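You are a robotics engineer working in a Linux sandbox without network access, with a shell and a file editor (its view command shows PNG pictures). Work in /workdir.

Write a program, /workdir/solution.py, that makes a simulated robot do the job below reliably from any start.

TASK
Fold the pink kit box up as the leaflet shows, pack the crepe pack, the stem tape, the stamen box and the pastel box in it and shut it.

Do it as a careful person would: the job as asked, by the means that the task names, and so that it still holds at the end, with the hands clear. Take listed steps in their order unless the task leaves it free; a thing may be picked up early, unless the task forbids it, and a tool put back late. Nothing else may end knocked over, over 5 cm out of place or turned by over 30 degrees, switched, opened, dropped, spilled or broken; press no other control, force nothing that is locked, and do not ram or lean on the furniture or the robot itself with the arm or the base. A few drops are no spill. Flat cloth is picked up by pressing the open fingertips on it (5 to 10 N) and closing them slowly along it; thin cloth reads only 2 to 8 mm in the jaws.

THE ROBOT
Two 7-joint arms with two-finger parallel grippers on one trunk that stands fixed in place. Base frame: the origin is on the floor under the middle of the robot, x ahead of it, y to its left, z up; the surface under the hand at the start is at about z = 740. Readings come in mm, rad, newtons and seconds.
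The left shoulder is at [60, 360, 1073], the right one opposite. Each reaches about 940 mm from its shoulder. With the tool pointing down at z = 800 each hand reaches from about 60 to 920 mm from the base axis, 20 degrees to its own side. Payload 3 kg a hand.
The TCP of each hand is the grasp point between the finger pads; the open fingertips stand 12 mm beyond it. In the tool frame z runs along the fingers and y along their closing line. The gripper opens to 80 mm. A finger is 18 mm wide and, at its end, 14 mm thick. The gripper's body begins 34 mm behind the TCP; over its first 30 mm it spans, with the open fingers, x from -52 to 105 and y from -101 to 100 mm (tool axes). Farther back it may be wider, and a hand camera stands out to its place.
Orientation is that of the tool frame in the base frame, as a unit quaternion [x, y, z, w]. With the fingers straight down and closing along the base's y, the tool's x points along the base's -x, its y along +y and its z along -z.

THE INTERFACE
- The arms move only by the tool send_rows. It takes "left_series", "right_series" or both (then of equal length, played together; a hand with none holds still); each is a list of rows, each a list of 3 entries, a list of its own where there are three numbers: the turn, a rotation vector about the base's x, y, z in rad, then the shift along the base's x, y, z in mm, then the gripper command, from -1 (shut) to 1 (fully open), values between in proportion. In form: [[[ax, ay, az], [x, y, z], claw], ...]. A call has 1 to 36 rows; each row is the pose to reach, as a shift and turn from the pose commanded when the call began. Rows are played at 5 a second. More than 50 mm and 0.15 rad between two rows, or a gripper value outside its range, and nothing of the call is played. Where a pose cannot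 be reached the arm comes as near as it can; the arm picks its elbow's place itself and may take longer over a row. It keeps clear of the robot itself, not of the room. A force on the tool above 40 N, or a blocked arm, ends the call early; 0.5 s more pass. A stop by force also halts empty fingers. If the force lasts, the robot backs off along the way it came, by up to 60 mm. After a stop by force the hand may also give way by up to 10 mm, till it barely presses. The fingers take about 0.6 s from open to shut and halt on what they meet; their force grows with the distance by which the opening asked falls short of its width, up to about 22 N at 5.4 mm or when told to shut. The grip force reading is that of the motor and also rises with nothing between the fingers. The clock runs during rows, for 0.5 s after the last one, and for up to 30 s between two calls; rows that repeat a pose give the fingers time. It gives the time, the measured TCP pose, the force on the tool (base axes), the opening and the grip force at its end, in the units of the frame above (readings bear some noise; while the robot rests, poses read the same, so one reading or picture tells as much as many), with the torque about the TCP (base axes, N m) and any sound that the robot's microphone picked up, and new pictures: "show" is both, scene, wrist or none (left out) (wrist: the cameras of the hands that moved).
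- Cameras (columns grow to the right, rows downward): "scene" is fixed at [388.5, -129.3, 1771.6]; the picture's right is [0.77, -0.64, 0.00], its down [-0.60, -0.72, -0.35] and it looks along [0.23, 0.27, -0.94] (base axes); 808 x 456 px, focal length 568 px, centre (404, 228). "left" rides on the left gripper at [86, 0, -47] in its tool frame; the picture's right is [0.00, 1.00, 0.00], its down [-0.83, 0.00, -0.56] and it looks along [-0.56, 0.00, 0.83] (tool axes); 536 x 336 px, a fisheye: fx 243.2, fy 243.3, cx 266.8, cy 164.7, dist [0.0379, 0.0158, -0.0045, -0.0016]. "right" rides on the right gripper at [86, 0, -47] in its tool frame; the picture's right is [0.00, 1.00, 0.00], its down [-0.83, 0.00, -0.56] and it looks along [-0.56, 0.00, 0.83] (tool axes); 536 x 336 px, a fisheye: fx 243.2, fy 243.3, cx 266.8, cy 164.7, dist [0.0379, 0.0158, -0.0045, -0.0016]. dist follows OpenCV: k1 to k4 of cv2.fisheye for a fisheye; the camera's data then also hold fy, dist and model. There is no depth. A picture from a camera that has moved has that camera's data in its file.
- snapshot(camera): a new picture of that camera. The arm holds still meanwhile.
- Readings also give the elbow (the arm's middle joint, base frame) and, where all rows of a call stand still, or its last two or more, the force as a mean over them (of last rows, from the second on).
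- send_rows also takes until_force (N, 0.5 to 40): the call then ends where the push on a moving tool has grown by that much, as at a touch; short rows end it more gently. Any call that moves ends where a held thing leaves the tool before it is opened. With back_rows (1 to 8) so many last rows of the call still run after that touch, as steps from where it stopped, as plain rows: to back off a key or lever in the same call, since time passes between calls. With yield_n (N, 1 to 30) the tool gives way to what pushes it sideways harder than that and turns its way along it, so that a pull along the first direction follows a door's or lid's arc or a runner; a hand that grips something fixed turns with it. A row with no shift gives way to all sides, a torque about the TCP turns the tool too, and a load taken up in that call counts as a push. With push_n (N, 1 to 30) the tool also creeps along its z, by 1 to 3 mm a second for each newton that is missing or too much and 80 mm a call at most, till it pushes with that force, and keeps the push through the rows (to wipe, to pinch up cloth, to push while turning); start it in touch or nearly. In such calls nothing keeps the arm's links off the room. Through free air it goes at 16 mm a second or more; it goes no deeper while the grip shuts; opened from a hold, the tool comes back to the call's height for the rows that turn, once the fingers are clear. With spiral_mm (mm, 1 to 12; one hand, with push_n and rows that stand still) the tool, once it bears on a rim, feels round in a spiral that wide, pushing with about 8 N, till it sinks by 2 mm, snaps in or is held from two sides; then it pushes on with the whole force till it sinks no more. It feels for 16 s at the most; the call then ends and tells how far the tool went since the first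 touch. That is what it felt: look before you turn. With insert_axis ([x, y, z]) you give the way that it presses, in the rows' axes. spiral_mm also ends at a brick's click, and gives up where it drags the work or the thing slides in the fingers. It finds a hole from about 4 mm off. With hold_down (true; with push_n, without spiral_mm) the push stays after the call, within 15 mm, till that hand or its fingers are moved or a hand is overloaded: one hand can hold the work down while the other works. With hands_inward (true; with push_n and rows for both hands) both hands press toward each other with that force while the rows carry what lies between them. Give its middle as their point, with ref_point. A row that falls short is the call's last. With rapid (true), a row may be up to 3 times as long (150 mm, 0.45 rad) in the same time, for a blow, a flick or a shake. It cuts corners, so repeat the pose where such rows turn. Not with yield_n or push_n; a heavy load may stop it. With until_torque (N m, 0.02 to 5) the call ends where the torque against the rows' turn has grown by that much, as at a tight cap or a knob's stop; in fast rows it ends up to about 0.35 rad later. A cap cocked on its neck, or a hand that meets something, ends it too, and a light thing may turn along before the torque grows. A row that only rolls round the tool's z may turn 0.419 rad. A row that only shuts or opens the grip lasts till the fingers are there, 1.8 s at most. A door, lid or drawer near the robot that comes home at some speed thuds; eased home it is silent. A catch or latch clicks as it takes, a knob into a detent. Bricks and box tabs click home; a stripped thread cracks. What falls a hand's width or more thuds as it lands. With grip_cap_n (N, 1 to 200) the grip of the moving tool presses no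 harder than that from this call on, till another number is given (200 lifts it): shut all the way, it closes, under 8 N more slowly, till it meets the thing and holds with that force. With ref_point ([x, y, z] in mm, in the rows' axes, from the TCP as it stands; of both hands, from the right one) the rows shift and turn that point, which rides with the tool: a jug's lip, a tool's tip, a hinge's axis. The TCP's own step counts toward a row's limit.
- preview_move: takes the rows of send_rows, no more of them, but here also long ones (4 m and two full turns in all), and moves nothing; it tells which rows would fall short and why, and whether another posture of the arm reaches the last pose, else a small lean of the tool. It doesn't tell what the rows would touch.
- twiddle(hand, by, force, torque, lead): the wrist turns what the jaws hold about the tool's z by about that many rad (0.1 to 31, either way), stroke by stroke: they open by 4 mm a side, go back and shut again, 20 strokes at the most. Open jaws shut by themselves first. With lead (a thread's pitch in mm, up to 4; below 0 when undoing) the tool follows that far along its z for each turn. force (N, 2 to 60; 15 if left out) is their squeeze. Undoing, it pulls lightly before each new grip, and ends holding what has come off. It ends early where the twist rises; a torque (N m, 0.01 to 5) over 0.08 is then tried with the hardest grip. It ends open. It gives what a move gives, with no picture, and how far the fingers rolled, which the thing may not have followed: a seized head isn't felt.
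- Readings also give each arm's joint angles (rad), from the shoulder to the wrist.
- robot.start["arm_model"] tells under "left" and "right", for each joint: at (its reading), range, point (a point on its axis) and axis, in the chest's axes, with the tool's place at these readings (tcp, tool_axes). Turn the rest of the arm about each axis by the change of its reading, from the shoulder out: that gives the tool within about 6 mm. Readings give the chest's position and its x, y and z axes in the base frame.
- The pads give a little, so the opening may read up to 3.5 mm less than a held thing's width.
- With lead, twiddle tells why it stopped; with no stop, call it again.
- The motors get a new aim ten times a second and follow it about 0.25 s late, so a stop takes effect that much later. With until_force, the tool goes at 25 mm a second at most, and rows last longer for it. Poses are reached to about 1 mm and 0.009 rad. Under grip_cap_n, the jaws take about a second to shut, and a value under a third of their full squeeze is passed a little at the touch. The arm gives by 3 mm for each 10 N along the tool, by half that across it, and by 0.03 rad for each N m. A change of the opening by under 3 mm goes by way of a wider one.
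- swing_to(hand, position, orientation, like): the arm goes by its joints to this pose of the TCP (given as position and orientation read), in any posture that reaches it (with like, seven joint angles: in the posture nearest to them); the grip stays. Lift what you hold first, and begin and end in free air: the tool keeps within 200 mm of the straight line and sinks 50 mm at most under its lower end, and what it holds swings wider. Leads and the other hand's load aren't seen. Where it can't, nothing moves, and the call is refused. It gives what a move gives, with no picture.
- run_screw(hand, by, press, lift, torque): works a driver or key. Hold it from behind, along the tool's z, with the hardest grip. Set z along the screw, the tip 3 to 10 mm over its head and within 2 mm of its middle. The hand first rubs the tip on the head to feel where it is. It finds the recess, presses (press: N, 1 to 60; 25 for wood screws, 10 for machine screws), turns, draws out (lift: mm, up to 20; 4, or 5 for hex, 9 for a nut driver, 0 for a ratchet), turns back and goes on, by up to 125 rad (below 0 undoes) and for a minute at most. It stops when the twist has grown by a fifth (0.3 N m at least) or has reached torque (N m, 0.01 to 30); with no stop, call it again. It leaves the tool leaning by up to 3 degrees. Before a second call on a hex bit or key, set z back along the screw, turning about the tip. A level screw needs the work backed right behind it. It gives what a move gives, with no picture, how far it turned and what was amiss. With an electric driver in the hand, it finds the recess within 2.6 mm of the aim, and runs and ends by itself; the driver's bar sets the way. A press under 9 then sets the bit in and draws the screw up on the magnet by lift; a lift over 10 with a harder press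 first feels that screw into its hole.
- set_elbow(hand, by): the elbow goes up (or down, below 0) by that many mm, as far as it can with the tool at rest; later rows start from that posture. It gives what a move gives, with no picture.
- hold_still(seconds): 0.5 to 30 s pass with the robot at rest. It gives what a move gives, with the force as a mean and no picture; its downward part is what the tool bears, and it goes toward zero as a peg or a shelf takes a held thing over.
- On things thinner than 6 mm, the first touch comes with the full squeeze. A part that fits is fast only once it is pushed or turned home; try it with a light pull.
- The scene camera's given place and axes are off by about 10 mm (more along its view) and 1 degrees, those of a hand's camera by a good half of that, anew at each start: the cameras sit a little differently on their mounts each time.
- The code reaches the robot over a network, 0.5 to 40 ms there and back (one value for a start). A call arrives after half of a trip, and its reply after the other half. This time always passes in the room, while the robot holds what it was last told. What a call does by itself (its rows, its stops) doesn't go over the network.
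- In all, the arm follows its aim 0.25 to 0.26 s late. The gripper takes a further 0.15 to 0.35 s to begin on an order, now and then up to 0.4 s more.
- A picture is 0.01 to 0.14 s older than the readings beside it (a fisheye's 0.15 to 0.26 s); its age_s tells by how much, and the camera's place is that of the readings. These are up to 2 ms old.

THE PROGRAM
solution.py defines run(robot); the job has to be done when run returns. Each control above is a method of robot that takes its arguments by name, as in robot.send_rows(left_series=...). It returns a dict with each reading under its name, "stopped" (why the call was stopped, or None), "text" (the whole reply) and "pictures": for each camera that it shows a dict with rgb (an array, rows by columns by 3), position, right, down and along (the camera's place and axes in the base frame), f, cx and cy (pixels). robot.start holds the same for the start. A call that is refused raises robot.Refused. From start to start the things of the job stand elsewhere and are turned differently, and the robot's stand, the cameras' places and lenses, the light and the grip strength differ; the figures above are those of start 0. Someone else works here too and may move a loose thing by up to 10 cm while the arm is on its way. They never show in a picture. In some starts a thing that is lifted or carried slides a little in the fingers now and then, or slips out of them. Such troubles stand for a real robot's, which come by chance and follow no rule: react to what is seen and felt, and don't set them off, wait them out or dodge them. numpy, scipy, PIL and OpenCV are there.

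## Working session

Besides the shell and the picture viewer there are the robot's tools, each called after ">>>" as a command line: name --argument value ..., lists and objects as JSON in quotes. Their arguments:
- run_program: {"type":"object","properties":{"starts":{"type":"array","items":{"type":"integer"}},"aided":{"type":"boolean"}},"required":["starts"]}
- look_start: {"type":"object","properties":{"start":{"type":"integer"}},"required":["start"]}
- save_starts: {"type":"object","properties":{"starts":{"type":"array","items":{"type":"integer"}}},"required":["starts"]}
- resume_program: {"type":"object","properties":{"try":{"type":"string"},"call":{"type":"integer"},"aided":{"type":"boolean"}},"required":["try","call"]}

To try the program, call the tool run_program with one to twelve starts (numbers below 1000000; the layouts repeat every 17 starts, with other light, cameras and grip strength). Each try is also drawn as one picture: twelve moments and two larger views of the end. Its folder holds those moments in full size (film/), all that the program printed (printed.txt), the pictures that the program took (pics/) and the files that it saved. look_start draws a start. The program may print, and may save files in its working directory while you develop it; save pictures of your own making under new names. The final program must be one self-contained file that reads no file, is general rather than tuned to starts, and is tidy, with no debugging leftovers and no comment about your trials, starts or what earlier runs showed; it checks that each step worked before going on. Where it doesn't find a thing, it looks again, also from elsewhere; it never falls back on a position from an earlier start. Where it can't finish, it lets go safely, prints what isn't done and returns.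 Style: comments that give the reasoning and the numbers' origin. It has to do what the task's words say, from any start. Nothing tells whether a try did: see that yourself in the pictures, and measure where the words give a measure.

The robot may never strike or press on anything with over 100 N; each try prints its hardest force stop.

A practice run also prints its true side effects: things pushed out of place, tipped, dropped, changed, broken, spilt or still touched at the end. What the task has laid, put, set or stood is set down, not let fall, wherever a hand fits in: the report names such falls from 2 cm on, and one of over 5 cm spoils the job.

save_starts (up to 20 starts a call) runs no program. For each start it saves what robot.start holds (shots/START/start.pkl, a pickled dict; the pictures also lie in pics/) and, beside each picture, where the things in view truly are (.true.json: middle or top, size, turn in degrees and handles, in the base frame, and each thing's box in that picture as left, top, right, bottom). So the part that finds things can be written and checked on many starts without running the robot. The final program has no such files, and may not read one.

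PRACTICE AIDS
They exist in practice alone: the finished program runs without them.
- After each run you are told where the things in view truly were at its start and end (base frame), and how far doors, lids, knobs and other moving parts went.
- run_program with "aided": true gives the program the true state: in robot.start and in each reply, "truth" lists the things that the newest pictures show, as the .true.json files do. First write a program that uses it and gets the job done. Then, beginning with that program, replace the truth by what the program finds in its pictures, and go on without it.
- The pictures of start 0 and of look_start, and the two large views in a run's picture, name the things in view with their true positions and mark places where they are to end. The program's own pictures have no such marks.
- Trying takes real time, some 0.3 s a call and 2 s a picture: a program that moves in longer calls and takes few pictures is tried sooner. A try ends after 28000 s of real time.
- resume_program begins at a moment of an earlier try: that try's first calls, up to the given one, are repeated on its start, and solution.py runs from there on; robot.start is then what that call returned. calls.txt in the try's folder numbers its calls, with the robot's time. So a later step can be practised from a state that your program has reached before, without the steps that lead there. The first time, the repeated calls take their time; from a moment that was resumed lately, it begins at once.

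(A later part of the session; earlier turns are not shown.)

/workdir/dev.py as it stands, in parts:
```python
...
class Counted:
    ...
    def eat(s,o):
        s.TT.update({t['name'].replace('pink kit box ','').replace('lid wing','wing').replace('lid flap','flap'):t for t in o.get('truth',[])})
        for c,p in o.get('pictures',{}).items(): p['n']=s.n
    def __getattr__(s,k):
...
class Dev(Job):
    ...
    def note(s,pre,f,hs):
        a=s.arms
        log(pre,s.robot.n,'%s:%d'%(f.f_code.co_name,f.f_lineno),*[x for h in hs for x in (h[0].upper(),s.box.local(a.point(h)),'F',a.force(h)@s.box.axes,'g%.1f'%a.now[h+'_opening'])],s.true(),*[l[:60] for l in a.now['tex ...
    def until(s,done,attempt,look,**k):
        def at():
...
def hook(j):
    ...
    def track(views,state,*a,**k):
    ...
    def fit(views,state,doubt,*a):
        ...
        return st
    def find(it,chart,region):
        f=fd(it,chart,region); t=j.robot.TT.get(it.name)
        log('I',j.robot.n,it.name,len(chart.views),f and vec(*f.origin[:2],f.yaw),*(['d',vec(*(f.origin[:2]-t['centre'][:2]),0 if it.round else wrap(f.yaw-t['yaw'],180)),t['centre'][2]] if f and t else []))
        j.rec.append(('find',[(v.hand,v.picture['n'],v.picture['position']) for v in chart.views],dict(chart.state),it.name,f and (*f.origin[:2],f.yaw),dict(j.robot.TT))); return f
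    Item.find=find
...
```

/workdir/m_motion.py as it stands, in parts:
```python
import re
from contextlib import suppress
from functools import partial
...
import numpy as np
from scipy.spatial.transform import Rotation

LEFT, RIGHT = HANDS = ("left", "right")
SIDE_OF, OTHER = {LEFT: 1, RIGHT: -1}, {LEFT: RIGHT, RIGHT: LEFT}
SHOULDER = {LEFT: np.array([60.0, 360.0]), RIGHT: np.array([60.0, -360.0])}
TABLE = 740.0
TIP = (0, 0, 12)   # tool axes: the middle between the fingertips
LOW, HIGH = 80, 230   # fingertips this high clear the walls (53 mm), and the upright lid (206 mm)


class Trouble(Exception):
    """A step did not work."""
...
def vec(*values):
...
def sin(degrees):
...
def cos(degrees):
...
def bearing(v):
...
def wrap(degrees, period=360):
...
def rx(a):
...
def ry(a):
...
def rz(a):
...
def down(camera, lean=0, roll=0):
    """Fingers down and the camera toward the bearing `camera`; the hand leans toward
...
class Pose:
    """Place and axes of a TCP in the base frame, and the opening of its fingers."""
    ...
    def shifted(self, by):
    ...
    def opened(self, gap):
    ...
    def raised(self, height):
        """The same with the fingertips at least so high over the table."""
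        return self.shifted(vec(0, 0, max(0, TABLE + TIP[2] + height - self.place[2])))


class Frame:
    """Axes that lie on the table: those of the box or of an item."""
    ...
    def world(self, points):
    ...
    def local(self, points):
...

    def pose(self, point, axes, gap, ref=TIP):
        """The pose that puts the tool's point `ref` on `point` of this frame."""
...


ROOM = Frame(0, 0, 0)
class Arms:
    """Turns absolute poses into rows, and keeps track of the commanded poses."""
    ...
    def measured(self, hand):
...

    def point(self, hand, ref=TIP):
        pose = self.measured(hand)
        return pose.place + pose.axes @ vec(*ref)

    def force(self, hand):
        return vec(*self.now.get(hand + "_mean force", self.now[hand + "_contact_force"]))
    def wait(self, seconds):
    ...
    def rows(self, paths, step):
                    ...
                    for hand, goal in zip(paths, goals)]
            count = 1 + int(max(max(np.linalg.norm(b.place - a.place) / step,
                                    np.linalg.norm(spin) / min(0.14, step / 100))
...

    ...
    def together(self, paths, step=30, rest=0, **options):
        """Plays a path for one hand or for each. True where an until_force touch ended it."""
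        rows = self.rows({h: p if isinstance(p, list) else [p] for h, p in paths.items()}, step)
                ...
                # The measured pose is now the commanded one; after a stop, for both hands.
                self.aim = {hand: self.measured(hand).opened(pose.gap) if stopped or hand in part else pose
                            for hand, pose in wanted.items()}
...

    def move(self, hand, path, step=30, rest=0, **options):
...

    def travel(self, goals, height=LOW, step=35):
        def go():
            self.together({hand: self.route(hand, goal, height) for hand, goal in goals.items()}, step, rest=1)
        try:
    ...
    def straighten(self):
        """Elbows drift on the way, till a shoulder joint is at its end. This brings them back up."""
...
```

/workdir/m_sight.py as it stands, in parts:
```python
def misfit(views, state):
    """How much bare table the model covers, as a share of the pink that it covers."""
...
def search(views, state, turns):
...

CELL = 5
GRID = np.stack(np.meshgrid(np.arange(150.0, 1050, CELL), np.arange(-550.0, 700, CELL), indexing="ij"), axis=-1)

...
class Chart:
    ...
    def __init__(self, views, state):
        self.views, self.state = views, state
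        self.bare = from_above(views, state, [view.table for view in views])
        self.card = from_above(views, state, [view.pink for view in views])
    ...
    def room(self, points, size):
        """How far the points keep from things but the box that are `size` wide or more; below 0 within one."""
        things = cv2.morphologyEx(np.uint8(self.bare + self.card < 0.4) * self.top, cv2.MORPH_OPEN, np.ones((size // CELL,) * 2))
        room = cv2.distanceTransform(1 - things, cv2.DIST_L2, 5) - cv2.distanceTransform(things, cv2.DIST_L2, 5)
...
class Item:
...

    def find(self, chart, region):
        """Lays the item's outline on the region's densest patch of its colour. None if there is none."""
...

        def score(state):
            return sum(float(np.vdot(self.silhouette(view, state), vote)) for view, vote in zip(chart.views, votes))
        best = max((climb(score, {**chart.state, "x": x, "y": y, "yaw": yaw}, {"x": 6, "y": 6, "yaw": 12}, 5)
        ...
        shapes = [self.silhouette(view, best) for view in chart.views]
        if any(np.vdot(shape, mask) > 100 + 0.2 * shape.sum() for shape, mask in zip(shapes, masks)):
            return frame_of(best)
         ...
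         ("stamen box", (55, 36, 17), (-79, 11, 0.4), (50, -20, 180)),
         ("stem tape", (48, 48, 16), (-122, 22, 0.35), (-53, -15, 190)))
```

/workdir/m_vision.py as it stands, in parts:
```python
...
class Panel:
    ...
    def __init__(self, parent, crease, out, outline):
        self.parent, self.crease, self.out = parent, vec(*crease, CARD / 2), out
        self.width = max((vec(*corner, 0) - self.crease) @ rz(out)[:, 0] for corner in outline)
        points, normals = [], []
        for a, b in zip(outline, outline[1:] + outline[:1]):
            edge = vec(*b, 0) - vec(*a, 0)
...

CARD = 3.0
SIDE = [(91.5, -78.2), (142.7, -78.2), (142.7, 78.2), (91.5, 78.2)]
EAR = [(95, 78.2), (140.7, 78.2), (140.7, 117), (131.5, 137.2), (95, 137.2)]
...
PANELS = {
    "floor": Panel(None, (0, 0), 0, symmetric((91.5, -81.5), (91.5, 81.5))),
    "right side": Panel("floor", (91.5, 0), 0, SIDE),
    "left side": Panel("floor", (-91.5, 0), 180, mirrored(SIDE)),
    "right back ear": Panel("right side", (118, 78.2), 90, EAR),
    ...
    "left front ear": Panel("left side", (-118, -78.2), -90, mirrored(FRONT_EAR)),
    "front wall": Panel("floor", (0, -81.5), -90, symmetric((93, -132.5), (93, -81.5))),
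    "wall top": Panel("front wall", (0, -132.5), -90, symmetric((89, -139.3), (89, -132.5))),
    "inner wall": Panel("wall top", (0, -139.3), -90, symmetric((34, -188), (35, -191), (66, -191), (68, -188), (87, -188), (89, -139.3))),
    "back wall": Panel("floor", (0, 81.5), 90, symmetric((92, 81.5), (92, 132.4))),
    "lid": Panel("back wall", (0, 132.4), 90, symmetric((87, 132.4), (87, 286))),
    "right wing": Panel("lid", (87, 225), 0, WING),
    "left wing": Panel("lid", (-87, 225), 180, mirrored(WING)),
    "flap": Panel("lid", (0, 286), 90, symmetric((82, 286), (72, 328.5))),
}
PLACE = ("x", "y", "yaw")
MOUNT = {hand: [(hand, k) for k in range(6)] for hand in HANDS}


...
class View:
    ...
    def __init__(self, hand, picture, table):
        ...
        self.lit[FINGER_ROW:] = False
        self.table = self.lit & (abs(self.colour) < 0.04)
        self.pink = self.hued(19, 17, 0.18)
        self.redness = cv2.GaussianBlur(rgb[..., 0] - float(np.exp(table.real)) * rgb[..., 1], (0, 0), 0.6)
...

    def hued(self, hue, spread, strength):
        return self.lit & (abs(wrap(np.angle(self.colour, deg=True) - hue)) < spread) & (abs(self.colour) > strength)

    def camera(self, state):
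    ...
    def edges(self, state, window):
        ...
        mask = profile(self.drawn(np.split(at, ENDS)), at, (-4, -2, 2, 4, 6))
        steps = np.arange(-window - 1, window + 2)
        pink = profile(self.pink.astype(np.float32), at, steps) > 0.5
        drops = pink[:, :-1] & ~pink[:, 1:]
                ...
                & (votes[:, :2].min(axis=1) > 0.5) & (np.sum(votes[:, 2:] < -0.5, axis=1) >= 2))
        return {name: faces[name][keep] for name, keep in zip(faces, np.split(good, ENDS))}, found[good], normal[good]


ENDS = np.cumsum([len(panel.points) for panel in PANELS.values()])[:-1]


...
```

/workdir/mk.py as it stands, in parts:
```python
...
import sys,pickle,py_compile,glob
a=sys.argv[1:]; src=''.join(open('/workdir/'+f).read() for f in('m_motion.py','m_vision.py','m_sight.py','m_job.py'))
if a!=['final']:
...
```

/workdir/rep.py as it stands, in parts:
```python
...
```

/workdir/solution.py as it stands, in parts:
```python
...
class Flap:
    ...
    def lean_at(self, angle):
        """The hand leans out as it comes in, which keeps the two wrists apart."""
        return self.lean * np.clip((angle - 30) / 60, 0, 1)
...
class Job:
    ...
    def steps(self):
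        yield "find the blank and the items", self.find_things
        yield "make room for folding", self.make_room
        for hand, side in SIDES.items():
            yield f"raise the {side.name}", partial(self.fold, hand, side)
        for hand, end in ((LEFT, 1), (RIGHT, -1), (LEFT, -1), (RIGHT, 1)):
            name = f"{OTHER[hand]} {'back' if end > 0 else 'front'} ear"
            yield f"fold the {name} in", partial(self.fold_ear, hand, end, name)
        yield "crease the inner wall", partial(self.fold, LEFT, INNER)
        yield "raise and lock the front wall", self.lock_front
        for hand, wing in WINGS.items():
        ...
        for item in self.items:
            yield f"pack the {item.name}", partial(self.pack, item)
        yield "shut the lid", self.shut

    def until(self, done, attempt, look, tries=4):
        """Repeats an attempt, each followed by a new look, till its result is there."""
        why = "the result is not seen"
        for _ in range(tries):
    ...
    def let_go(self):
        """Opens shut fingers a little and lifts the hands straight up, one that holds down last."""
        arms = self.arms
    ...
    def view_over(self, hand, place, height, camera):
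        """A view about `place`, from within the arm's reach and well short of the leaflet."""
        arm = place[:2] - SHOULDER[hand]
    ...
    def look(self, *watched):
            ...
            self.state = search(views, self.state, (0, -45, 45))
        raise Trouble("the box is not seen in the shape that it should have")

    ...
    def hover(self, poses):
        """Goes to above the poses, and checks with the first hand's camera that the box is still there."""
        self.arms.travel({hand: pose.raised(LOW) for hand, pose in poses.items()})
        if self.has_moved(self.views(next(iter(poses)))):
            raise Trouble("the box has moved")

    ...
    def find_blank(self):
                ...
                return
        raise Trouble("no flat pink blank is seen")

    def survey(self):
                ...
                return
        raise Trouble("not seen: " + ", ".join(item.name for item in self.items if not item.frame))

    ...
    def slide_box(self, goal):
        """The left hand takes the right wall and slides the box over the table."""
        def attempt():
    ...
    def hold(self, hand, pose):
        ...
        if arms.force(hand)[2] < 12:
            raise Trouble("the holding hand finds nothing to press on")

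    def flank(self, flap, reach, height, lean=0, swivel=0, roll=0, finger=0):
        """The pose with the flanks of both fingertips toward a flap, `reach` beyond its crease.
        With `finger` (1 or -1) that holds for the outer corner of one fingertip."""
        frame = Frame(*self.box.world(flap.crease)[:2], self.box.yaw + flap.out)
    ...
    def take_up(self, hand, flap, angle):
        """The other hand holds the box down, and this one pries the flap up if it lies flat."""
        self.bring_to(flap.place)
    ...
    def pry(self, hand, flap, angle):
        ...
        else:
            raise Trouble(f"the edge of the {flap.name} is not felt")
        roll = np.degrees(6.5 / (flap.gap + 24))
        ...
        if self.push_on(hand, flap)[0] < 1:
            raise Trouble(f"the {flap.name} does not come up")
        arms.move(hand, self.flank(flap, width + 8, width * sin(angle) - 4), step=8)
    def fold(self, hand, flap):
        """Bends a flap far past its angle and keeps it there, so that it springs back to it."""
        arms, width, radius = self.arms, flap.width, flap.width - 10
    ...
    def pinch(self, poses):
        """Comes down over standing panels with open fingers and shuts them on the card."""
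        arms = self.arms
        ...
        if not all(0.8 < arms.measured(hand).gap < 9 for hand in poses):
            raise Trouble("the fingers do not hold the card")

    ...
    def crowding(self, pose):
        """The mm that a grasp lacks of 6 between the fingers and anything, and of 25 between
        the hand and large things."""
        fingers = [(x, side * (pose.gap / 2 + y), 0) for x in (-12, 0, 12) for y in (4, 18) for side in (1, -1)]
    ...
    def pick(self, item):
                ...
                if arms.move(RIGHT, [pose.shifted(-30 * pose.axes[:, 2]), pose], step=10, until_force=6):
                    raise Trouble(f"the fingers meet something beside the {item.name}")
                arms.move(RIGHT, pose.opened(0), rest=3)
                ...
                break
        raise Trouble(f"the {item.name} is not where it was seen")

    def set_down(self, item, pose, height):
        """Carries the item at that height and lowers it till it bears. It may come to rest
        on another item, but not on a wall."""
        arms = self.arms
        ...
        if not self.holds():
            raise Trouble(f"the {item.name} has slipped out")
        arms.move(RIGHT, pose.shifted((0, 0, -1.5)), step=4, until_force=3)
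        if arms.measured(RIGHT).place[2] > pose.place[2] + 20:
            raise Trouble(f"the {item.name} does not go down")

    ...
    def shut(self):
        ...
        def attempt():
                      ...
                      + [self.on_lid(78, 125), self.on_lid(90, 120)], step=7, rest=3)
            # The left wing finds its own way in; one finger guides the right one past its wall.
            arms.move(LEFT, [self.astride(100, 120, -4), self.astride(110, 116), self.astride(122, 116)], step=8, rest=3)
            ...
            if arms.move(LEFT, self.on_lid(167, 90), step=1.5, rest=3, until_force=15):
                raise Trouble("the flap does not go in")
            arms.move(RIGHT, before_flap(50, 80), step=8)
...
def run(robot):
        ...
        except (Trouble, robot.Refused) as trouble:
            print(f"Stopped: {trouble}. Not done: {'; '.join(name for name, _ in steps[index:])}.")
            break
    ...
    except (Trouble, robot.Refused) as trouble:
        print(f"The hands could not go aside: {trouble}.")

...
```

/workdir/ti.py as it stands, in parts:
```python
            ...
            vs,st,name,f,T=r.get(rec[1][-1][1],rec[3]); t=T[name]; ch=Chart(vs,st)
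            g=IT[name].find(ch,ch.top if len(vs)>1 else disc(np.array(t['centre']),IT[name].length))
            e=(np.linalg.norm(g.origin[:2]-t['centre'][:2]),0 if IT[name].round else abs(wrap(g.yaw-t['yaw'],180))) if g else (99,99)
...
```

View /workdir/v/a.png

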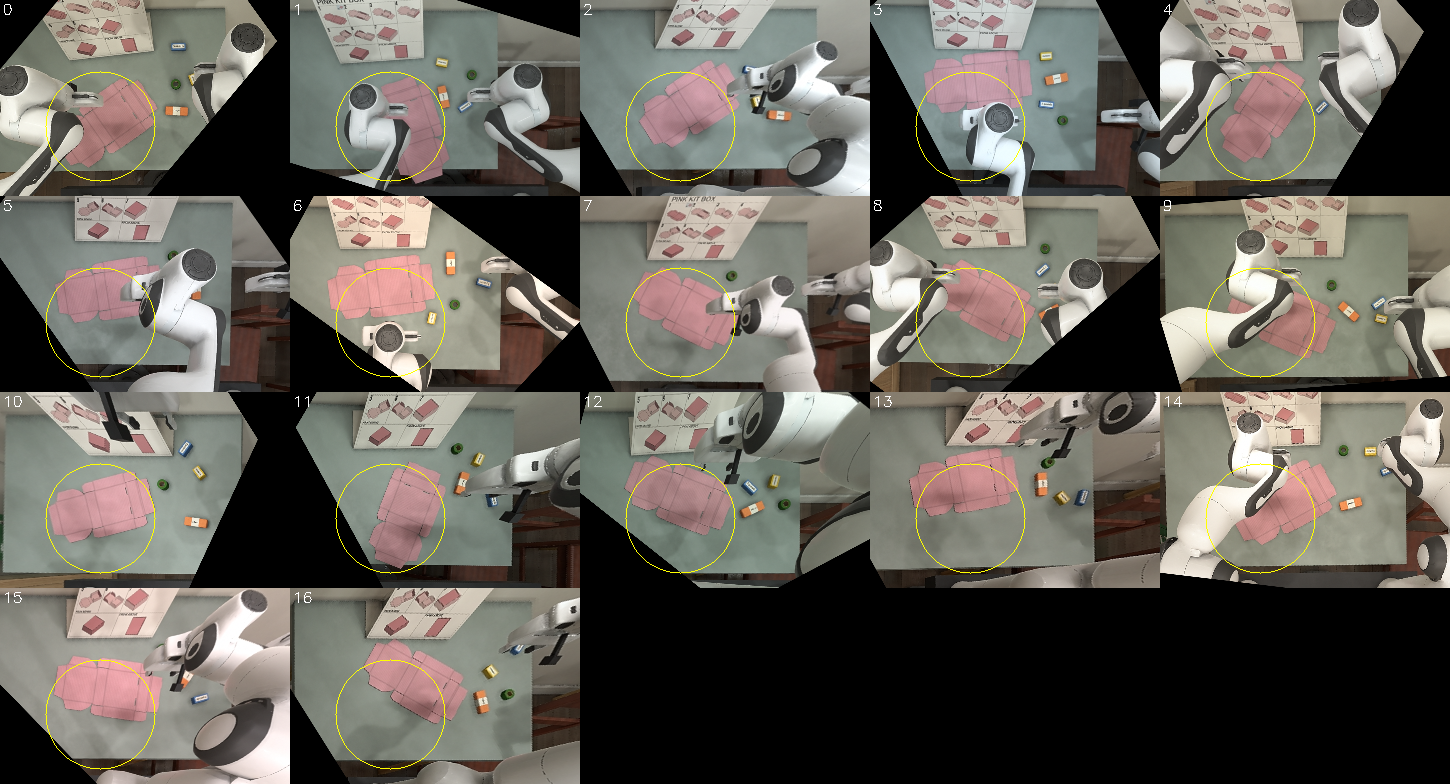

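```bash
cd /workdir && cp m_job.py m_job_v4.py && cp m_motion.py m_motion_v4.py && cp m_vision.py m_vision_v4.py && cp m_sight.py m_sight_v4.py && cat > m_job.py <<'E'


# ---------------------------------------------------------------- the job

ASIDE = {LEFT: ROOM.pose((430, 560, HIGH), down(120), 80), RIGHT: ROOM.pose((450, -200, HIGH), down(240), 80)}

# Places that the box is slid to. There both arms reach the creases that are next without their
# wrists meeting, between the robot's plate (x < 170) and the leaflet at the back (x > 780).
TRAY_PLACE, WING_PLACE, LID_PLACE = Frame(520, 250, 95), Frame(640, 200, 95), Frame(470, 170, 10)
TURNING_SPOT = vec(470, 300)
MIDDLE = (0, 69, 0)                  # of the flat blank, which sweeps a radius of 273 mm about it
WALLS = (91.5, 79)                   # from the floor's middle
PARKING = (430, -330), (720, -85)    # beside that sweep, where the right hand reaches any grasp
MISFIT = 0.04                        # an outline that is about 5 mm off covers this share of table

# Tool axes: the lower edge of the hand's body, and its camera.
HAND_OUTLINE = np.array([(x, y, -50) for x in (-30, 30) for y in range(-100, 101, 25)]
                        + [(x, y, -45) for x in (-52, 70, 105) for y in (-25, 25)])


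class Flap:
    """What stands out beyond a crease, and how it is worked with the box at `place`. The fingers,
    `gap` apart, bend it by `bend` with the hand leaning by `lean`. `holder` is the other hand's
    x and y on the card, its camera's bearing and its lean. Two creases that lie `2 * beyond`
    apart are bent as one."""

    def __init__(self, name, place, bend=0, lean=0, holder=None, gap=50, width=None, beyond=0):
        panel = PANELS[name]
        self.name, self.place, self.bend, self.lean, self.holder, self.gap = name, place, bend, lean, holder, gap
        self.out, self.width, self.thickness = panel.out, width or panel.width, 2 * beyond
        self.crease = panel.crease + beyond * rz(panel.out)[:, 0]
        self.camera_in = panel.out == -90   # the front faces the leaflet, so the camera turns away
        self.rest = min(90, 0.58 * bend)    # this card keeps that share of a bend held for 15 s

    def lean_at(self, angle):
        """The hand leans out as it comes in, which keeps the two wrists apart."""
        return self.lean * np.clip((angle - 30) / 60, 0, 1)


# Listed under the hand that folds them. A crease bends by 160 degrees at most.
SIDES = {LEFT: Flap("right side", TRAY_PLACE, 150, 25, (-59, 0, 180, 10)),
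         RIGHT: Flap("left side", TRAY_PLACE, 150, 25, (59, 0, 0, 10))}
INNER = Flap("wall top", TRAY_PLACE, 170, 0, (0, 115, 90, 15), gap=36, width=52, beyond=3.5)
FRONT = Flap("front wall", TRAY_PLACE, holder=INNER.holder, width=52.5)
# The lid has no catch. The right wing and the flap are folded short of a right angle, so that
# they spring against the walls and hold it by friction.
WINGS = {LEFT: Flap("right wing", WING_PLACE, 100, 20, (-55, 220, 180, 10), gap=36),
         RIGHT: Flap("left wing", WING_PLACE, 158, 20, (55, 220, 0, 10), gap=36)}
TUCK = Flap("flap", LID_PLACE, 138, 20, (0, 165, -90, 10))
LID = Flap("back wall", LID_PLACE)


class Job:
    def __init__(self, robot):
        self.robot, self.arms = robot, Arms(robot)
        self.items = [Item(*values) for values in ITEMS]   # those that are still to be packed
        self.state = dict.fromkeys([*PLACE, *PANELS, *MOUNT[LEFT], *MOUNT[RIGHT]], 0.0)
        self.table, self.chart = {}, None

    @property
    def box(self):
        return frame_of(self.state)

    def steps(self):
        """The work in the leaflet's order."""
        yield "find the blank and the items", self.find_things
        yield "make room for folding", self.make_room
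        for hand, side in SIDES.items():
            yield f"raise the {side.name}", partial(self.fold, hand, side)
        for hand, end in ((LEFT, 1), (RIGHT, -1), (LEFT, -1), (RIGHT, 1)):
            name = f"{OTHER[hand]} {'back' if end > 0 else 'front'} ear"
            yield f"fold the {name} in", partial(self.fold_ear, hand, end, name)
        yield "crease the inner wall", partial(self.fold, LEFT, INNER)
        yield "raise and lock the front wall", self.lock_front
        for hand, flap in (*WINGS.items(), (LEFT, TUCK)):
            yield f"raise the lid's {flap.name}", partial(self.fold, hand, flap)
        for item in self.items:
            yield f"pack the {item.name}", partial(self.pack, item)
        yield "shut the lid", self.shut

    def until(self, done, attempt, look, tries=6):
        """Repeats an attempt, each followed by a new look, till its result is there."""
        why = "the result is not seen"
        for _ in range(tries):
            if done():
                return
            try:
                attempt()
            except (Trouble, self.robot.Refused) as trouble:
                why = str(trouble)
                print(f"Looking again: {why}.")
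            self.let_go()
            look()
        if not done():
            raise Trouble(why)

    def let_go(self):
        """Opens shut fingers a little and lifts the hands straight up, one that holds down last."""
        arms = self.arms
        with suppress(Trouble):
            arms.together({hand: pose.opened(pose.gap or arms.measured(hand).gap + 8)
                           for hand, pose in arms.aim.items()}, rest=1)
        for hand in sorted(HANDS, key=lambda each: arms.force(each)[2]):
            with suppress(Trouble):
                arms.move(hand, arms.aim[hand].raised(LOW), step=20)

    # ---- looking

    def views(self, *hands):
        self.arms.wait(0.5)   # a picture is up to 0.26 s older than the camera's reported place
        pictures = {hand: self.robot.snapshot(camera=hand)["pictures"][hand] for hand in hands}
        return [View(hand, picture, self.table.setdefault(hand, table_chroma(picture["rgb"])))
                for hand, picture in pictures.items()]

    def view_over(self, hand, place, height, camera):
        """A view about `place`, from within the arm's reach and well short of the leaflet."""
        x, y = within_reach(hand, place, 400, 700)
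        pose = ROOM.pose((min(x, 620), y, height), down(camera, -15), 80)
        self.arms.travel({hand: pose, OTHER[hand]: ASIDE[OTHER[hand]]})
        return self.views(hand)[0]

    def overview(self, place):
        """Both hands look down on a place from either side, as near to it as both reach."""
        x, y = np.clip(place[:2], (420, 0), (600, 300))
        poses = {hand: ROOM.pose((x, y + 110 * side, HIGH), down(90 * side, 5), 80) for hand, side in SIDE_OF.items()}
        self.arms.travel(poses, HIGH if self.state["back wall"] > 15 else LOW)
        self.arms.straighten()
        return self.views(*HANDS)

    def look(self, *watched):
        """Takes the box's place and angles from new pictures; searches for it where they disagree."""
        for elsewhere in (0, 0, -80, 80):
            views = self.overview(self.box.world(MIDDLE) + elsewhere)
            state = track(views, self.state, watched)
            if misfit(views, state) < MISFIT:
                self.state = state
                return
            self.state = search(views, self.state, (0, -45, 45))
        raise Trouble("the box is not seen in the shape that it should have")

    def has_moved(self, views):
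        """True for a shift by more than the 8 mm that the fingers' approaches leave free."""
        state = track(views, self.state)
        return misfit(views, state) > MISFIT or norm(frame_of(state).world(MIDDLE) - self.box.world(MIDDLE)) > 8

    def hover(self, poses):
        """Goes to above the poses, and checks with the first hand's camera that the box is still there."""
        self.arms.travel({hand: pose.raised(LOW) for hand, pose in poses.items()})
        if self.has_moved(self.views(next(iter(poses)))):
            raise Trouble("the box has moved")

    def calibrate(self):
        """The flat blank is a known pattern: views of it from two heights and three sides give
        each camera's mount error. False where they do not fit together."""
        for hand, cameras in ((LEFT, (200, 110, 20)), (RIGHT, (180, 270, 360))):
            views = [self.view_over(hand, self.box.world(MIDDLE), HIGH, cameras[0])]
            views += [self.view_over(hand, self.box.world((0, y, 0)) + 50 * rz(camera)[:, 0], 110, camera)
                      for y, camera in zip((-90, 69, 230), cameras)]
            doubt = {"x": 30, "y": 30, "yaw": 10, **dict(zip(MOUNT[hand], MOUNT_ERROR))}
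            state = fit(views, self.state, doubt, (20, 10, 5, 3))
            if misfit(views, state) > MISFIT / 4:
                return False
            self.state = state
        return True

    def find_things(self):
        for place in ((520, 200), (600, 300), (450, 50), (520, 200)):
            views = self.overview(place)
            self.state = search(views, self.state, range(-135, 225, 45))
            if misfit(views, self.state) < 4 * MISFIT and self.calibrate():
                self.survey()
                return
        raise Trouble("no flat pink blank is seen")

    def survey(self):
        """The right hand looks into the box and over its half of the table for the items,
        and from three more places if one is missing."""
        views = []
        for stops in ([(self.box.origin, 270), (vec(620, -100), 0), (vec(540, -140), 270)],
                      [(vec(620, 150), 0), (vec(400, 0), 180), (vec(620, -350), 270)]):
            views += [self.view_over(RIGHT, place, HIGH, camera) for place, camera in stops]
            self.arms.straighten()
            if self.has_moved(views[:1]):
                self.look()
            self.chart = Chart(views, self.state)
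            for item in self.items:
                item.frame = item.find(views, self.state, self.chart.top)
            if all(item.frame for item in self.items):
                return
        raise Trouble("not seen: " + ", ".join(item.name for item in self.items if not item.frame))

    # ---- room for the work

    def make_room(self):
        def clear(item):   # of the blank's sweep and of the fingers beside it
            return norm(item.frame.world(item.corners)[:, :2] - TURNING_SPOT, axis=1).min() > 320
        for item in self.items:
            self.until(partial(clear, item), partial(self.shift, item, False), self.survey)
        self.look()
        self.slide_blank(TURNING_SPOT, None, 30)
        self.slide_blank(TURNING_SPOT, TRAY_PLACE.yaw, 30)
        self.bring_to(TRAY_PLACE)
        self.calibrate()   # here both hands get right over the blank, which refines their mounts

    def lies_at(self, place, slack):
        """4 mm count as a degree, as they do at the lid's end."""
        return norm(place.origin - self.box.origin) < slack and abs(wrap(place.yaw - self.box.yaw)) < slack / 4

    def bring_to(self, place):
        if self.lies_at(place, 26):
            return
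        if self.state["right side"] > 70:
            self.slide_box(place)
        else:
            self.slide_blank(place.world(MIDDLE)[:2], place.yaw, 12)

    def slide_blank(self, middle, yaw, slack):
        def missing():
            return middle - self.box.world(MIDDLE)[:2], 0 if yaw is None else wrap(yaw - self.box.yaw)

        def there():
            shift, spin = missing()
            return norm(shift) < slack and abs(spin) < slack / 3

        def attempt():
            # The card follows three quarters of the fingers' way, and turns 54 mm from its middle.
            shift, spin = missing()
            spin = np.clip(spin / 0.75, -40, 40)
            shift = shift / 0.75 + self.box.axes[:2, 0] * 54 * np.radians(spin)
            self.stroke(shift * 110 / max(110, norm(shift)), spin)
        self.until(there, attempt, self.look, tries=14)

    def stroke(self, shift, spin):
        """Both hands press on the flat blank with about 10 N, and slide and turn it. However it
        lies, there is card 118 mm round the point between them."""
        centre = within_reach(RIGHT, self.box.world((0, 15, 0)), 0, 860)

        def pad(hand, t, height=CARD / 2):
            frame = Frame(*centre + shift * t, 5 + spin * (t - 0.5))
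            return frame.pose((0, 118 * SIDE_OF[hand], height), down(100 * SIDE_OF[hand], 15), 40)
        self.arms.travel({hand: pad(hand, 0, 12) for hand in HANDS})
        self.arms.together({hand: pad(hand, 0) for hand in HANDS}, step=2, rest=1)
        self.arms.together({hand: [pad(hand, t) for t in np.linspace(0.2, 1, 5)] for hand in HANDS}, step=4, rest=1)

    def slide_box(self, goal):
        """The left hand takes the right wall and slides the box over the table."""
        def attempt():
            start = self.box
            shift, spin = goal.origin - start.origin, wrap(goal.yaw - start.yaw)
            grips = [Frame(*(start.origin + shift * t)[:2], start.yaw + spin * t).pose((91.5, 10, 28), down(90), 40)
                     for t in np.linspace(0, 1, 6)]
            self.hover({LEFT: grips[0], RIGHT: ASIDE[RIGHT]})
            self.pinch({LEFT: grips[0]})
            self.arms.move(LEFT, [grip.opened(0).shifted((0, 0, 1)) for grip in grips], step=8, rest=2)
            self.state.update(zip(PLACE, (*goal.origin[:2], goal.yaw)))
        self.until(partial(self.lies_at, goal, 18), attempt, self.look)

    # ---- creases. An attempt enters the angles that it expects; the look after it measures them.

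    def hold(self, hand, pose):
        """Presses the box on the table with 22 N, whose friction stands a push of 10 N on an edge.
        The arm gives way at 2.7 N/mm along the tool and 4 across, so one correction sets the force."""
        arms = self.arms
        arms.move(hand, pose.shifted((0, 0, 10)), step=20)
        arms.move(hand, pose.shifted((0, 0, -5)), step=2, rest=3)
        wrong = arms.force(hand) - vec(0, 0, 22)
        arms.move(hand, arms.aim[hand].shifted(np.clip(wrong / vec(4, 4, 2.7), -6, 6)), step=2, rest=3)
        if arms.force(hand)[2] < 12:
            raise Trouble("the holding hand finds nothing to press on")

    def pinch(self, poses):
        """Comes down over standing panels with open fingers and shuts them on the card."""
        self.arms.together(poses, step=10)
        self.arms.together({hand: pose.opened(0) for hand, pose in poses.items()}, rest=3)
        if not all(0.8 < self.arms.measured(hand).gap < 3 * CARD for hand in poses):
            raise Trouble("the fingers do not hold the card")

    def flank(self, flap, reach, height, lean=0, swivel=0, roll=0, finger=0):
        """The pose with the flanks of both fingertips toward a flap, `reach` beyond its crease.
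        With `finger` (1 or -1) that holds for the outer corner of one fingertip."""
        frame = Frame(*self.box.world(flap.crease)[:2], self.box.yaw + flap.out)
        aside = finger * (flap.gap / 2 + 12)
        pose = frame.pose((reach, aside, height), down(swivel, lean, roll), flap.gap, (-FLANK, -aside, TIP))
        return Pose(pose.place, pose.axes @ rz(180 * flap.camera_in), pose.gap)

    def push_on(self, hand, flap):
        """The force on a hand, with x pointing out from the flap's crease."""
        return self.arms.force(hand) @ rz(self.box.yaw + flap.out)

    def take_up(self, hand, flap, angle):
        """The other hand holds the box down, and this one pries the flap up if it lies flat."""
        self.bring_to(flap.place)
        x, y, camera, lean = flap.holder
        holder = self.box.pose((x, y, CARD), down(camera, lean), 80)
        self.hover({hand: self.flank(flap, flap.width + 12, 0), OTHER[hand]: holder})
        self.hold(OTHER[hand], holder)
        if self.state[flap.name] < 15:
            self.pry(hand, flap, angle)

    def meet_edge(self, hand, flap):
        """One fingertip comes against the cut edge and pushes on it with 6 to 10 N. It hovers at
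        under half the card's thickness, so that it does not drag. Gives its reach and height."""
        arms, corner, low = self.arms, partial(self.flank, flap, swivel=4, finger=1), 1.3
        arms.move(hand, corner(flap.width + 12, 9), step=20)
        arms.move(hand, corner(flap.width + 5, low + 1.5), step=1.5, rest=3)
        low -= np.clip(arms.measured(hand).place[2] - arms.aim[hand].place[2], -1.5, 1.5)
        arms.move(hand, corner(flap.width + 3.5, low), step=0.7, rest=1)
        reach = flap.width - 3.5
        for _ in range(4):
            arms.move(hand, corner(reach, low), step=0.7, rest=3)
            push = self.push_on(hand, flap) @ (1, 0, -0.4)   # less what is mere friction on the table
            if push > 6:
                return reach - 0.5, low
            reach -= (9.5 - push) / 3   # arm and card give way at 3 N/mm
        raise Trouble(f"the edge of the {flap.name} is not felt")

    def pry(self, hand, flap, angle):
        """No finger fits under flat card. So one fingertip lifts its edge by friction. The other,
        which stays low, takes over with its tip well below the edge, and raises the flap."""
        arms, width, lift = self.arms, flap.width, 6.5
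        reach, low = self.meet_edge(hand, flap)
        rolled = partial(self.flank, flap, reach, roll=np.degrees(lift / (flap.gap + 24)))
        arms.move(hand, rolled(low + lift, swivel=4, finger=1), step=1.5, rest=1)
        arms.move(hand, [rolled(low, swivel=swivel, finger=-1) for swivel in (0, -4)], step=3)
        arc = [self.flank(flap, (reach + 2.5) * cos(a), width * sin(a) - 7, flap.lean_at(a), -4 * (a < 25), finger=-1)
               for a in np.linspace(15, angle, 6)]
        arms.move(hand, arc, step=3, rest=3)
        if self.push_on(hand, flap)[0] < 1:   # a bent crease pushes back with 3 N or more
            raise Trouble(f"the {flap.name} does not come up")
        arms.move(hand, self.flank(flap, width + 8, width * sin(angle) - 4), step=8)

    def fold(self, hand, flap):
        """Bends a flap far past its angle and keeps it there, so that it springs back to it."""
        arms, width, radius, half = self.arms, flap.width, flap.width - 10, CARD / 2
        # The flanks push on the flap's edge up to 60 degrees, then the tips on its face.
        way = [(width + 6, 7, 0), (width - 3, 7, 0)]
        way += [(width * cos(a) + half, width * sin(a) - 10, flap.lean_at(a)) for a in (40, 60)]
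        way += [(radius * cos(a) + half * sin(a), half + radius * sin(a) - half * cos(a) + flap.thickness * a / 180,
                 flap.lean_at(a)) for a in np.linspace(75, flap.bend, 8)]

        def attempt():
            self.take_up(hand, flap, 50)
            path = [self.flank(flap, *point) for point in way]
            arms.move(hand, path, step=6, rest=3)
            arms.wait(15)
            arms.move(hand, path[:4:-1] + [self.flank(flap, width + 6, radius + 5, flap.lean)], step=8)
            self.state[flap.name] = flap.rest
            # Panels on its ends meet the table on the way and bend back a little.
            self.state.update({name: -5 for name, panel in PANELS.items() if panel.parent == flap.name})
        self.until(lambda: self.state[flap.name] > flap.rest - 12, attempt, partial(self.look, flap.name))

    def fold_ear(self, hand, end, name):
        """A push on an ear would tip its wall in. So it is pinched and twisted about its upright
        crease, 41 mm from it, while the other hand holds the far wall."""
        arms, side = self.arms, SIDE_OF[hand]

        def grip(angle, gap=0):
            along, wall = vec(-side * sin(angle), end * cos(angle), 0), ry(4 * side)   # it rests at 86 degrees
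            return self.box.pose(vec(side * 91.5, end * 78.2, 0) + wall @ (41 * along + vec(0, 0, 35)),
                                 wall @ down(bearing(-along), 8), gap)

        def attempt():
            self.bring_to(TRAY_PLACE)
            grips = {hand: grip(self.state[name], 44),
                     OTHER[hand]: self.box.pose((-side * 91.5, -end * 55, 33), down(end * 90, -10), 40)}
            self.hover(grips)
            self.pinch(grips)
            arms.move(hand, [grip(angle) for angle in np.linspace(self.state[name], 148, 11)], step=14, rest=3)
            arms.wait(8)
            arms.move(hand, [grip(angle) for angle in np.linspace(148, 90, 5)], step=14, rest=3)
            arms.together({each: arms.aim[each].opened(30) for each in HANDS}, rest=1)
            self.state[name] = 85
        # The front and the back wall press the ears the rest of the way in.
        self.until(lambda: self.state[name] > 68, attempt, partial(self.look, name))

    # ---- the double front wall

    def straddle(self, height, roll, gap, outside=1):
        """The left hand over the front wall, with one fingertip at `height` and `outside` of its crease."""
        return self.box.pose((0, -81.5 - outside, height), rx(roll) @ down(0, -8), gap, (0, gap / 2, TIP))

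    def stand_front_up(self):
        """The outer finger stays steep and rises more slowly than the wall's edge, or it would
        lift the box. Then the hand rolls, which brings the other finger over the inner wall."""
        self.arms.travel({LEFT: self.straddle(23, 20, 80, 55)}, height=100)
        way = ((23, 20, 43), (33, 18, 27), (37, 16, 14), (38, 16, 1), (39, 42, 1))
        self.arms.move(LEFT, [self.straddle(height, roll, 80, out) for height, roll, out in way], step=5, rest=3)
        self.arms.wait(10)

    def roll_front_in(self):
        """The inner finger rolls the inner wall down over the ears, and squeezes it to the wall."""
        arms, clicks = self.arms, self.arms.clicks

        def squeeze(height, roll):
            return self.straddle(height, roll, arms.measured(LEFT).gap).opened(0)
        for gap in (60, 50, 42):
            arms.move(LEFT, self.straddle(39, 42, gap), rest=3)
        way = ((39, 28), (38, 18), (36, 9), (33, 0), (25, 0))
        arms.move(LEFT, [self.straddle(height, roll, 42) for height, roll in way], step=4, rest=1)
        for pose in (self.straddle(19, 0, 36), self.straddle(14, 0, 30), self.straddle(13, 0, 24).opened(0)):
            arms.move(LEFT, pose, step=2, rest=3)
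        # The two tabs are 3 mm longer than there is room; rocking walks them to their slots.
        for height, roll in ((15, -6), (13, 6)) * 14:
            if arms.clicks >= clicks + 2:
                break
            arms.move(LEFT, squeeze(height, roll), step=4, rest=3)
        arms.move(LEFT, squeeze(15, 0), step=4, rest=1)

    def lock_front(self):
        """It is locked once the tabs have clicked and the wall stays up by itself."""
        arms, clicks = self.arms, self.arms.clicks

        def attempt():
            self.take_up(LEFT, FRONT, 70)
            self.state.update({"front wall": 90, "wall top": 85, "inner wall": 95})
            self.stand_front_up()
            try:
                self.roll_front_in()
            finally:   # card that has not locked would wedge between the fingers
                arms.move(LEFT, arms.aim[LEFT].opened(80), rest=2)
        self.until(lambda: arms.clicks > clicks and self.state["front wall"] > 80,
                   attempt, partial(self.look, "front wall"))

    # ---- the items

    def beside_walls(self, place):
        """Whether the hand's body, 100 mm to each side, may stand over the folded box."""
        return self.state["front wall"] > 80 and norm(self.box.local(place)[:2]) < 200

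    def crowding(self, pose):
        """The mm that a grasp lacks of 6 between the fingers and anything, and of 25 between
        the hand and large things. The box's walls count most, as they do not slide aside."""
        fingers = [(x, side * (pose.gap / 2 + y), 0) for x in (-12, 0, 12) for y in (4, 18) for side in (1, -1)]
        fingers, hand = (pose.place + points @ pose.axes.T for points in (np.array(fingers), HAND_OUTLINE))
        lack = max(0, 6 - self.chart.room(fingers, 15)) + max(0, 25 - self.chart.room(hand, 75))
        if self.beside_walls(pose.place):
            lack += 3 * max(0, 8 - np.max(abs(self.box.local(fingers)[:, :2]) - WALLS, axis=1).min())
        return lack

    def grasps(self, item):
        """The grasps within reach, the clearest first, each with whether it fits into the box:
        across the item, and with only the lean that lifts the camera over the walls."""
        options, height = [], GRASP + CARD * self.beside_walls(item.frame.origin)
        for camera, lean, play in product(range(0, 360, 15 if item.round else 90), (-4, -20, 12), (24, 12)):
            span = item.length if camera % 180 else item.width
            pose = item.frame.pose((0, 0, height), down(camera, lean), min(80, span + play))
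            # The wrist, 210 mm behind the TCP, reaches 300 to 785 mm from the shoulder, and its
            # last joint cannot turn the camera 30 to 60 degrees to the left of the arm.
            arm = (pose.place - 210 * pose.axes[:, 2])[:2] - SHOULDER[RIGHT]
            if span < 72 and 300 < norm(arm) < 785 and abs(wrap(bearing(pose.axes[:, 0]) - bearing(arm) - 45)) > 28:
                cost = self.crowding(pose) + 8 * (span > item.width) + 8 * (lean != -4) + 2 * (play < 24)
                options.append((cost, pose, span == item.width and lean == -4))
        return [option[1:] for option in sorted(options, key=lambda option: option[0])]

    def holds(self):
        return self.arms.measured(RIGHT).gap > 12   # no item is under 16 mm, and the pads give 3.5

    def pick(self, item, pose):
        """Looks at the item from just above, corrects the grasp by what it sees, and takes it."""
        arms, aimed = self.arms, item.frame
        arms.travel({RIGHT: pose.shifted(-75 * pose.axes[:, 2]), LEFT: ASIDE[LEFT]}, HIGH)
        seen = item.find(self.views(RIGHT), self.state, disc(aimed.origin, item.length))
        twist = wrap(seen.yaw - aimed.yaw, 180) if seen and not item.round else 0
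        if not seen or norm(seen.origin - aimed.origin) > 20 or abs(twist) > 12:
            raise Trouble(f"the {item.name} is not where it was seen")
        pose = Pose(seen.origin + rz(twist) @ (pose.place - aimed.origin), rz(twist) @ pose.axes, pose.gap)
        if arms.move(RIGHT, [pose.shifted(-30 * pose.axes[:, 2]), pose], step=10, until_force=6):
            raise Trouble(f"the fingers meet something beside the {item.name}")
        arms.move(RIGHT, pose.opened(0), rest=3)
        if not self.holds():
            raise Trouble(f"the {item.name} is not between the fingers")

    def set_down(self, item, pose, height):
        """Carries the item at that height and lowers it till it bears. It may come to rest
        on another item, but not on a wall."""
        arms = self.arms
        arms.travel({RIGHT: pose.raised(height)}, height, step=25)
        if not self.holds():
            raise Trouble(f"the {item.name} has slipped out")
        arms.move(RIGHT, pose.shifted((0, 0, -1.5)), step=4, until_force=3)
        if arms.measured(RIGHT).place[2] > pose.place[2] + 20:
            raise Trouble(f"the {item.name} does not go down")

    def nudge(self, item, way, axes):
        """Draws an item along with shut fingertips, which press on its top with about 5 N."""
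        arms = self.arms
        top = ROOM.pose((*item.frame.origin[:2] + 8 * way / norm(way), item.height - 2), axes, 0)
        arms.travel({RIGHT: top.raised(LOW), LEFT: ASIDE[LEFT]})
        if arms.move(RIGHT, top, step=3, until_force=3):
            pressed = arms.aim[RIGHT].shifted((0, 0, -2))
            arms.move(RIGHT, [pressed, pressed.shifted((*way, 0))], step=2, rest=1)

    def shift(self, item, into_box):
        """Takes an item into the box, or else to a free spot where it can be grasped anew.
        One that no grasp reaches is only drawn nearer, with the hand stretched out."""
        grasps = self.grasps(item)
        if not grasps:
            arm = item.frame.origin[:2] - SHOULDER[RIGHT]
            self.nudge(item, -70 * arm / norm(arm), down(bearing(arm), -35))
            return
        pose, fits = grasps[0]
        self.pick(item, pose)
        parked = ROOM.pose((*self.chart.free_spot(*PARKING), GRASP), rz(270 - bearing(pose.axes[:, 0])) @ pose.axes, 0)
        x, y, camera = item.spot
        try:
            if into_box and fits:
                self.set_down(item, self.box.pose((x, y, CARD + GRASP), down(camera, -4), 0), LOW)
            else:   # 35 mm clear the other items
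                self.set_down(item, parked, LOW if self.beside_walls(pose.place) else 35)
        except Trouble:
            if self.holds():
                self.set_down(item, parked, LOW)
            raise

    def pack(self, item):
        def inside():   # and out of the way of the wings and the flap
            corners = self.box.local(item.frame.world(item.corners))[:, :2]
            return np.all((corners > (-86, -70)) & (corners < (86, 82)))

        def attempt():
            if np.all(abs(self.box.local(item.frame.origin)[:2]) < WALLS):   # by a wall no finger fits beside it
                inward = (self.box.origin - item.frame.origin)[:2]
                self.nudge(item, 20 * inward / norm(inward), down(self.box.yaw + 180, -4))
            else:
                self.bring_to(LID_PLACE)
                self.shift(item, True)
        self.until(inside, attempt, self.survey, tries=10)
        self.items.remove(item)

    # ---- the lid. The first 90 degrees of its angle stand the back wall up, the second 90 bring it down.

    def on_lid(self, angle, radius):
        """The left fingertips on the lid's outside, `radius` from its crease; the back wall is 51 mm high."""
        half = CARD / 2
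        radius, height = (radius + 51, half) if angle <= 90 else (radius, half + 51)
        return self.flank(LID, radius * cos(angle) + half * sin(angle),
                          height + radius * sin(angle) - half * cos(angle), 27)

    def astride(self, angle, reach, depth=28):
        """One fingertip on the lid, the other by the right wing: `depth` below the lid and `reach`
        from its middle. The hand leans back by 35 degrees, so that its body stays behind the lid."""
        on_lid, on_wing = (vec(0, 81.5, 52.5) + rx(angle) @ vec(x, 110, z) for x, z in ((50, -4), (reach, depth)))
        gap = norm(on_wing - on_lid)
        y = (on_wing - on_lid) / gap
        x = np.cross(y, -vec(0, sin(35), cos(35)))
        x /= norm(x)
        return self.box.pose((on_lid + on_wing) / 2, np.c_[x, y, np.cross(x, y)], gap)

    def lift_lid(self):
        """The right hand holds the front wall down. The left swings a flat lid up by its right wing
        till it stays high enough to get behind it, and then pushes it upright."""
        arms = self.arms

        def swing(angle, gap=0):
            wing = vec(0, 81.5, CARD / 2) + rx(angle) @ vec(86, 150 + 2 * (angle > 0), 27)
            return self.box.pose(wing, rx(angle) @ down(90, 22), gap)
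        holder = self.box.pose((0, -79, 54), down(-90, 40), 80, (FLANK, 0, TIP))
        flat = self.state["back wall"] < 18
        if flat:
            self.hover({LEFT: swing(0, 76), RIGHT: holder})
        else:
            arms.travel({RIGHT: holder.raised(LOW)})
        self.hold(RIGHT, holder)
        self.state.update({"back wall": 90, "lid": 90, "right wing": 88, "left wing": 92, "flap": 88})
        if flat:
            self.pinch({LEFT: swing(0, 76)})
            arms.move(LEFT, [swing(angle) for angle in np.linspace(8, 70, 6)], step=8, rest=3)
            arms.wait(10)
            arms.move(LEFT, [swing(55), swing(40)], step=8, rest=3)
            arms.move(LEFT, swing(40, 76), rest=1)
            arms.move(LEFT, swing(40, 76).shifted(-35 * swing(40).axes[:, 2]))
        # Wall and lid together are 204 mm long. The flanks push on their edge, then the tips on the lid.
        arms.travel({LEFT: self.flank(LID, 222, 62, 27)}, height=190)
        arc = [self.flank(LID, 204 * cos(a) - 9, 204 * sin(a) - 18, 27) for a in (25, 40, 55, 65)]
        arms.move(LEFT, arc + [self.on_lid(78, 125), self.on_lid(90, 120)], step=7, rest=3)

    def lower_lid(self):
        """The left wing finds its own way in; one finger guides the right one past its wall."""
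        arms = self.arms
        arms.move(LEFT, [self.astride(100, 120, -4), self.astride(110, 116), self.astride(122, 116)], step=8, rest=3)
        for angle, reach in ((122, 100), (122, 85), (130, 85), (140, 85), (152, 85), (152, 105)):
            arms.move(LEFT, self.astride(angle, reach), step=4, rest=3)
        arms.move(LEFT, [self.astride(152, 105, -4), self.on_lid(152, 90)], step=8, rest=3)

    def tuck_lid(self):
        """At 160 degrees the flap's edge is just over the front wall. The right hand bends it in
        behind the wall's 10 mm, and the left presses the lid home till the creases have set."""
        arms = self.arms

        def before_flap(reach, height=74):
            return self.box.pose((0, -81.5 - reach, height), down(-90, 40), 50, (-FLANK, 0, TIP))
        arms.move(RIGHT, [before_flap(-8), before_flap(10)], step=4, rest=2)
        arms.move(LEFT, self.on_lid(160, 88), step=4, rest=3)
        arms.move(RIGHT, before_flap(-13, 72), step=3, rest=3)
        if arms.move(LEFT, self.on_lid(167, 90), step=1.5, rest=3, until_force=15):
            raise Trouble("the flap does not go in")
        arms.move(RIGHT, before_flap(50, 80), step=8)
        arms.move(LEFT, self.on_lid(177, 90), step=2, rest=3, until_force=15)
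        arms.wait(15)

    def shut(self):
        """The lid stays down by itself only with the wings and the flap inside."""
        def attempt():
            self.bring_to(LID_PLACE)
            self.lift_lid()
            self.lower_lid()
            self.tuck_lid()
        self.until(lambda: self.state["back wall"] + self.state["lid"] > 176,
                   attempt, partial(self.look, "lid", "back wall", "lid"))


def run(robot):
    job = Job(robot)
    steps = list(job.steps())
    for index, (_, step) in enumerate(steps):
        try:
            step()
        except (Trouble, robot.Refused) as trouble:
            print(f"Stopped: {trouble}. Not done: {'; '.join(name for name, _ in steps[index:])}.")
            break
    else:
        print("The box is folded, packed and shut.")
    try:
        job.let_go()
        job.arms.travel(ASIDE, HIGH)
    except (Trouble, robot.Refused) as trouble:
        print(f"The hands could not go aside: {trouble}.")
E
python - <<'E'
from rep import rep
rep('m_motion.py',
'import re\n','''"""Folds the pink kit box as its leaflet shows, packs the four items in it and shuts it.

The hands' cameras fit a model of the blank, crease by crease, to its pink outline, and the
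items' outlines to their colours. One hand holds the box while the other pries a flap up and
bends it past its angle, as card springs back. Every step ends with a new look, and is repeated
if its result is not there. Lengths are in mm, angles in degrees, heights over the table.
"""
import re
''',
'from scipy','from numpy.linalg import norm\nfrom scipy',
'''TABLE = 740.0
TIP = (0, 0, 12)   # tool axes: the middle between the fingertips
LOW, HIGH = 80, 230   # fingertips this high clear the walls (53 mm), and the upright lid (206 mm)
''','''TABLE = 740.0
TIP, FLANK = 12, 8.5   # tool axes: a fingertip's end along z, and its side along x
LOW, HIGH = 80, 230    # fingertips this high clear the walls (53 mm), and the upright lid (206 mm)
''',
'TABLE + TIP[2] + height','TABLE + TIP + height',
'def pose(self, point, axes, gap, ref=TIP)','def pose(self, point, axes, gap, ref=(0, 0, TIP))',
'''    def point(self, hand, ref=TIP):
        pose = self.measured(hand)
        return pose.place + pose.axes @ vec(*ref)

''','',
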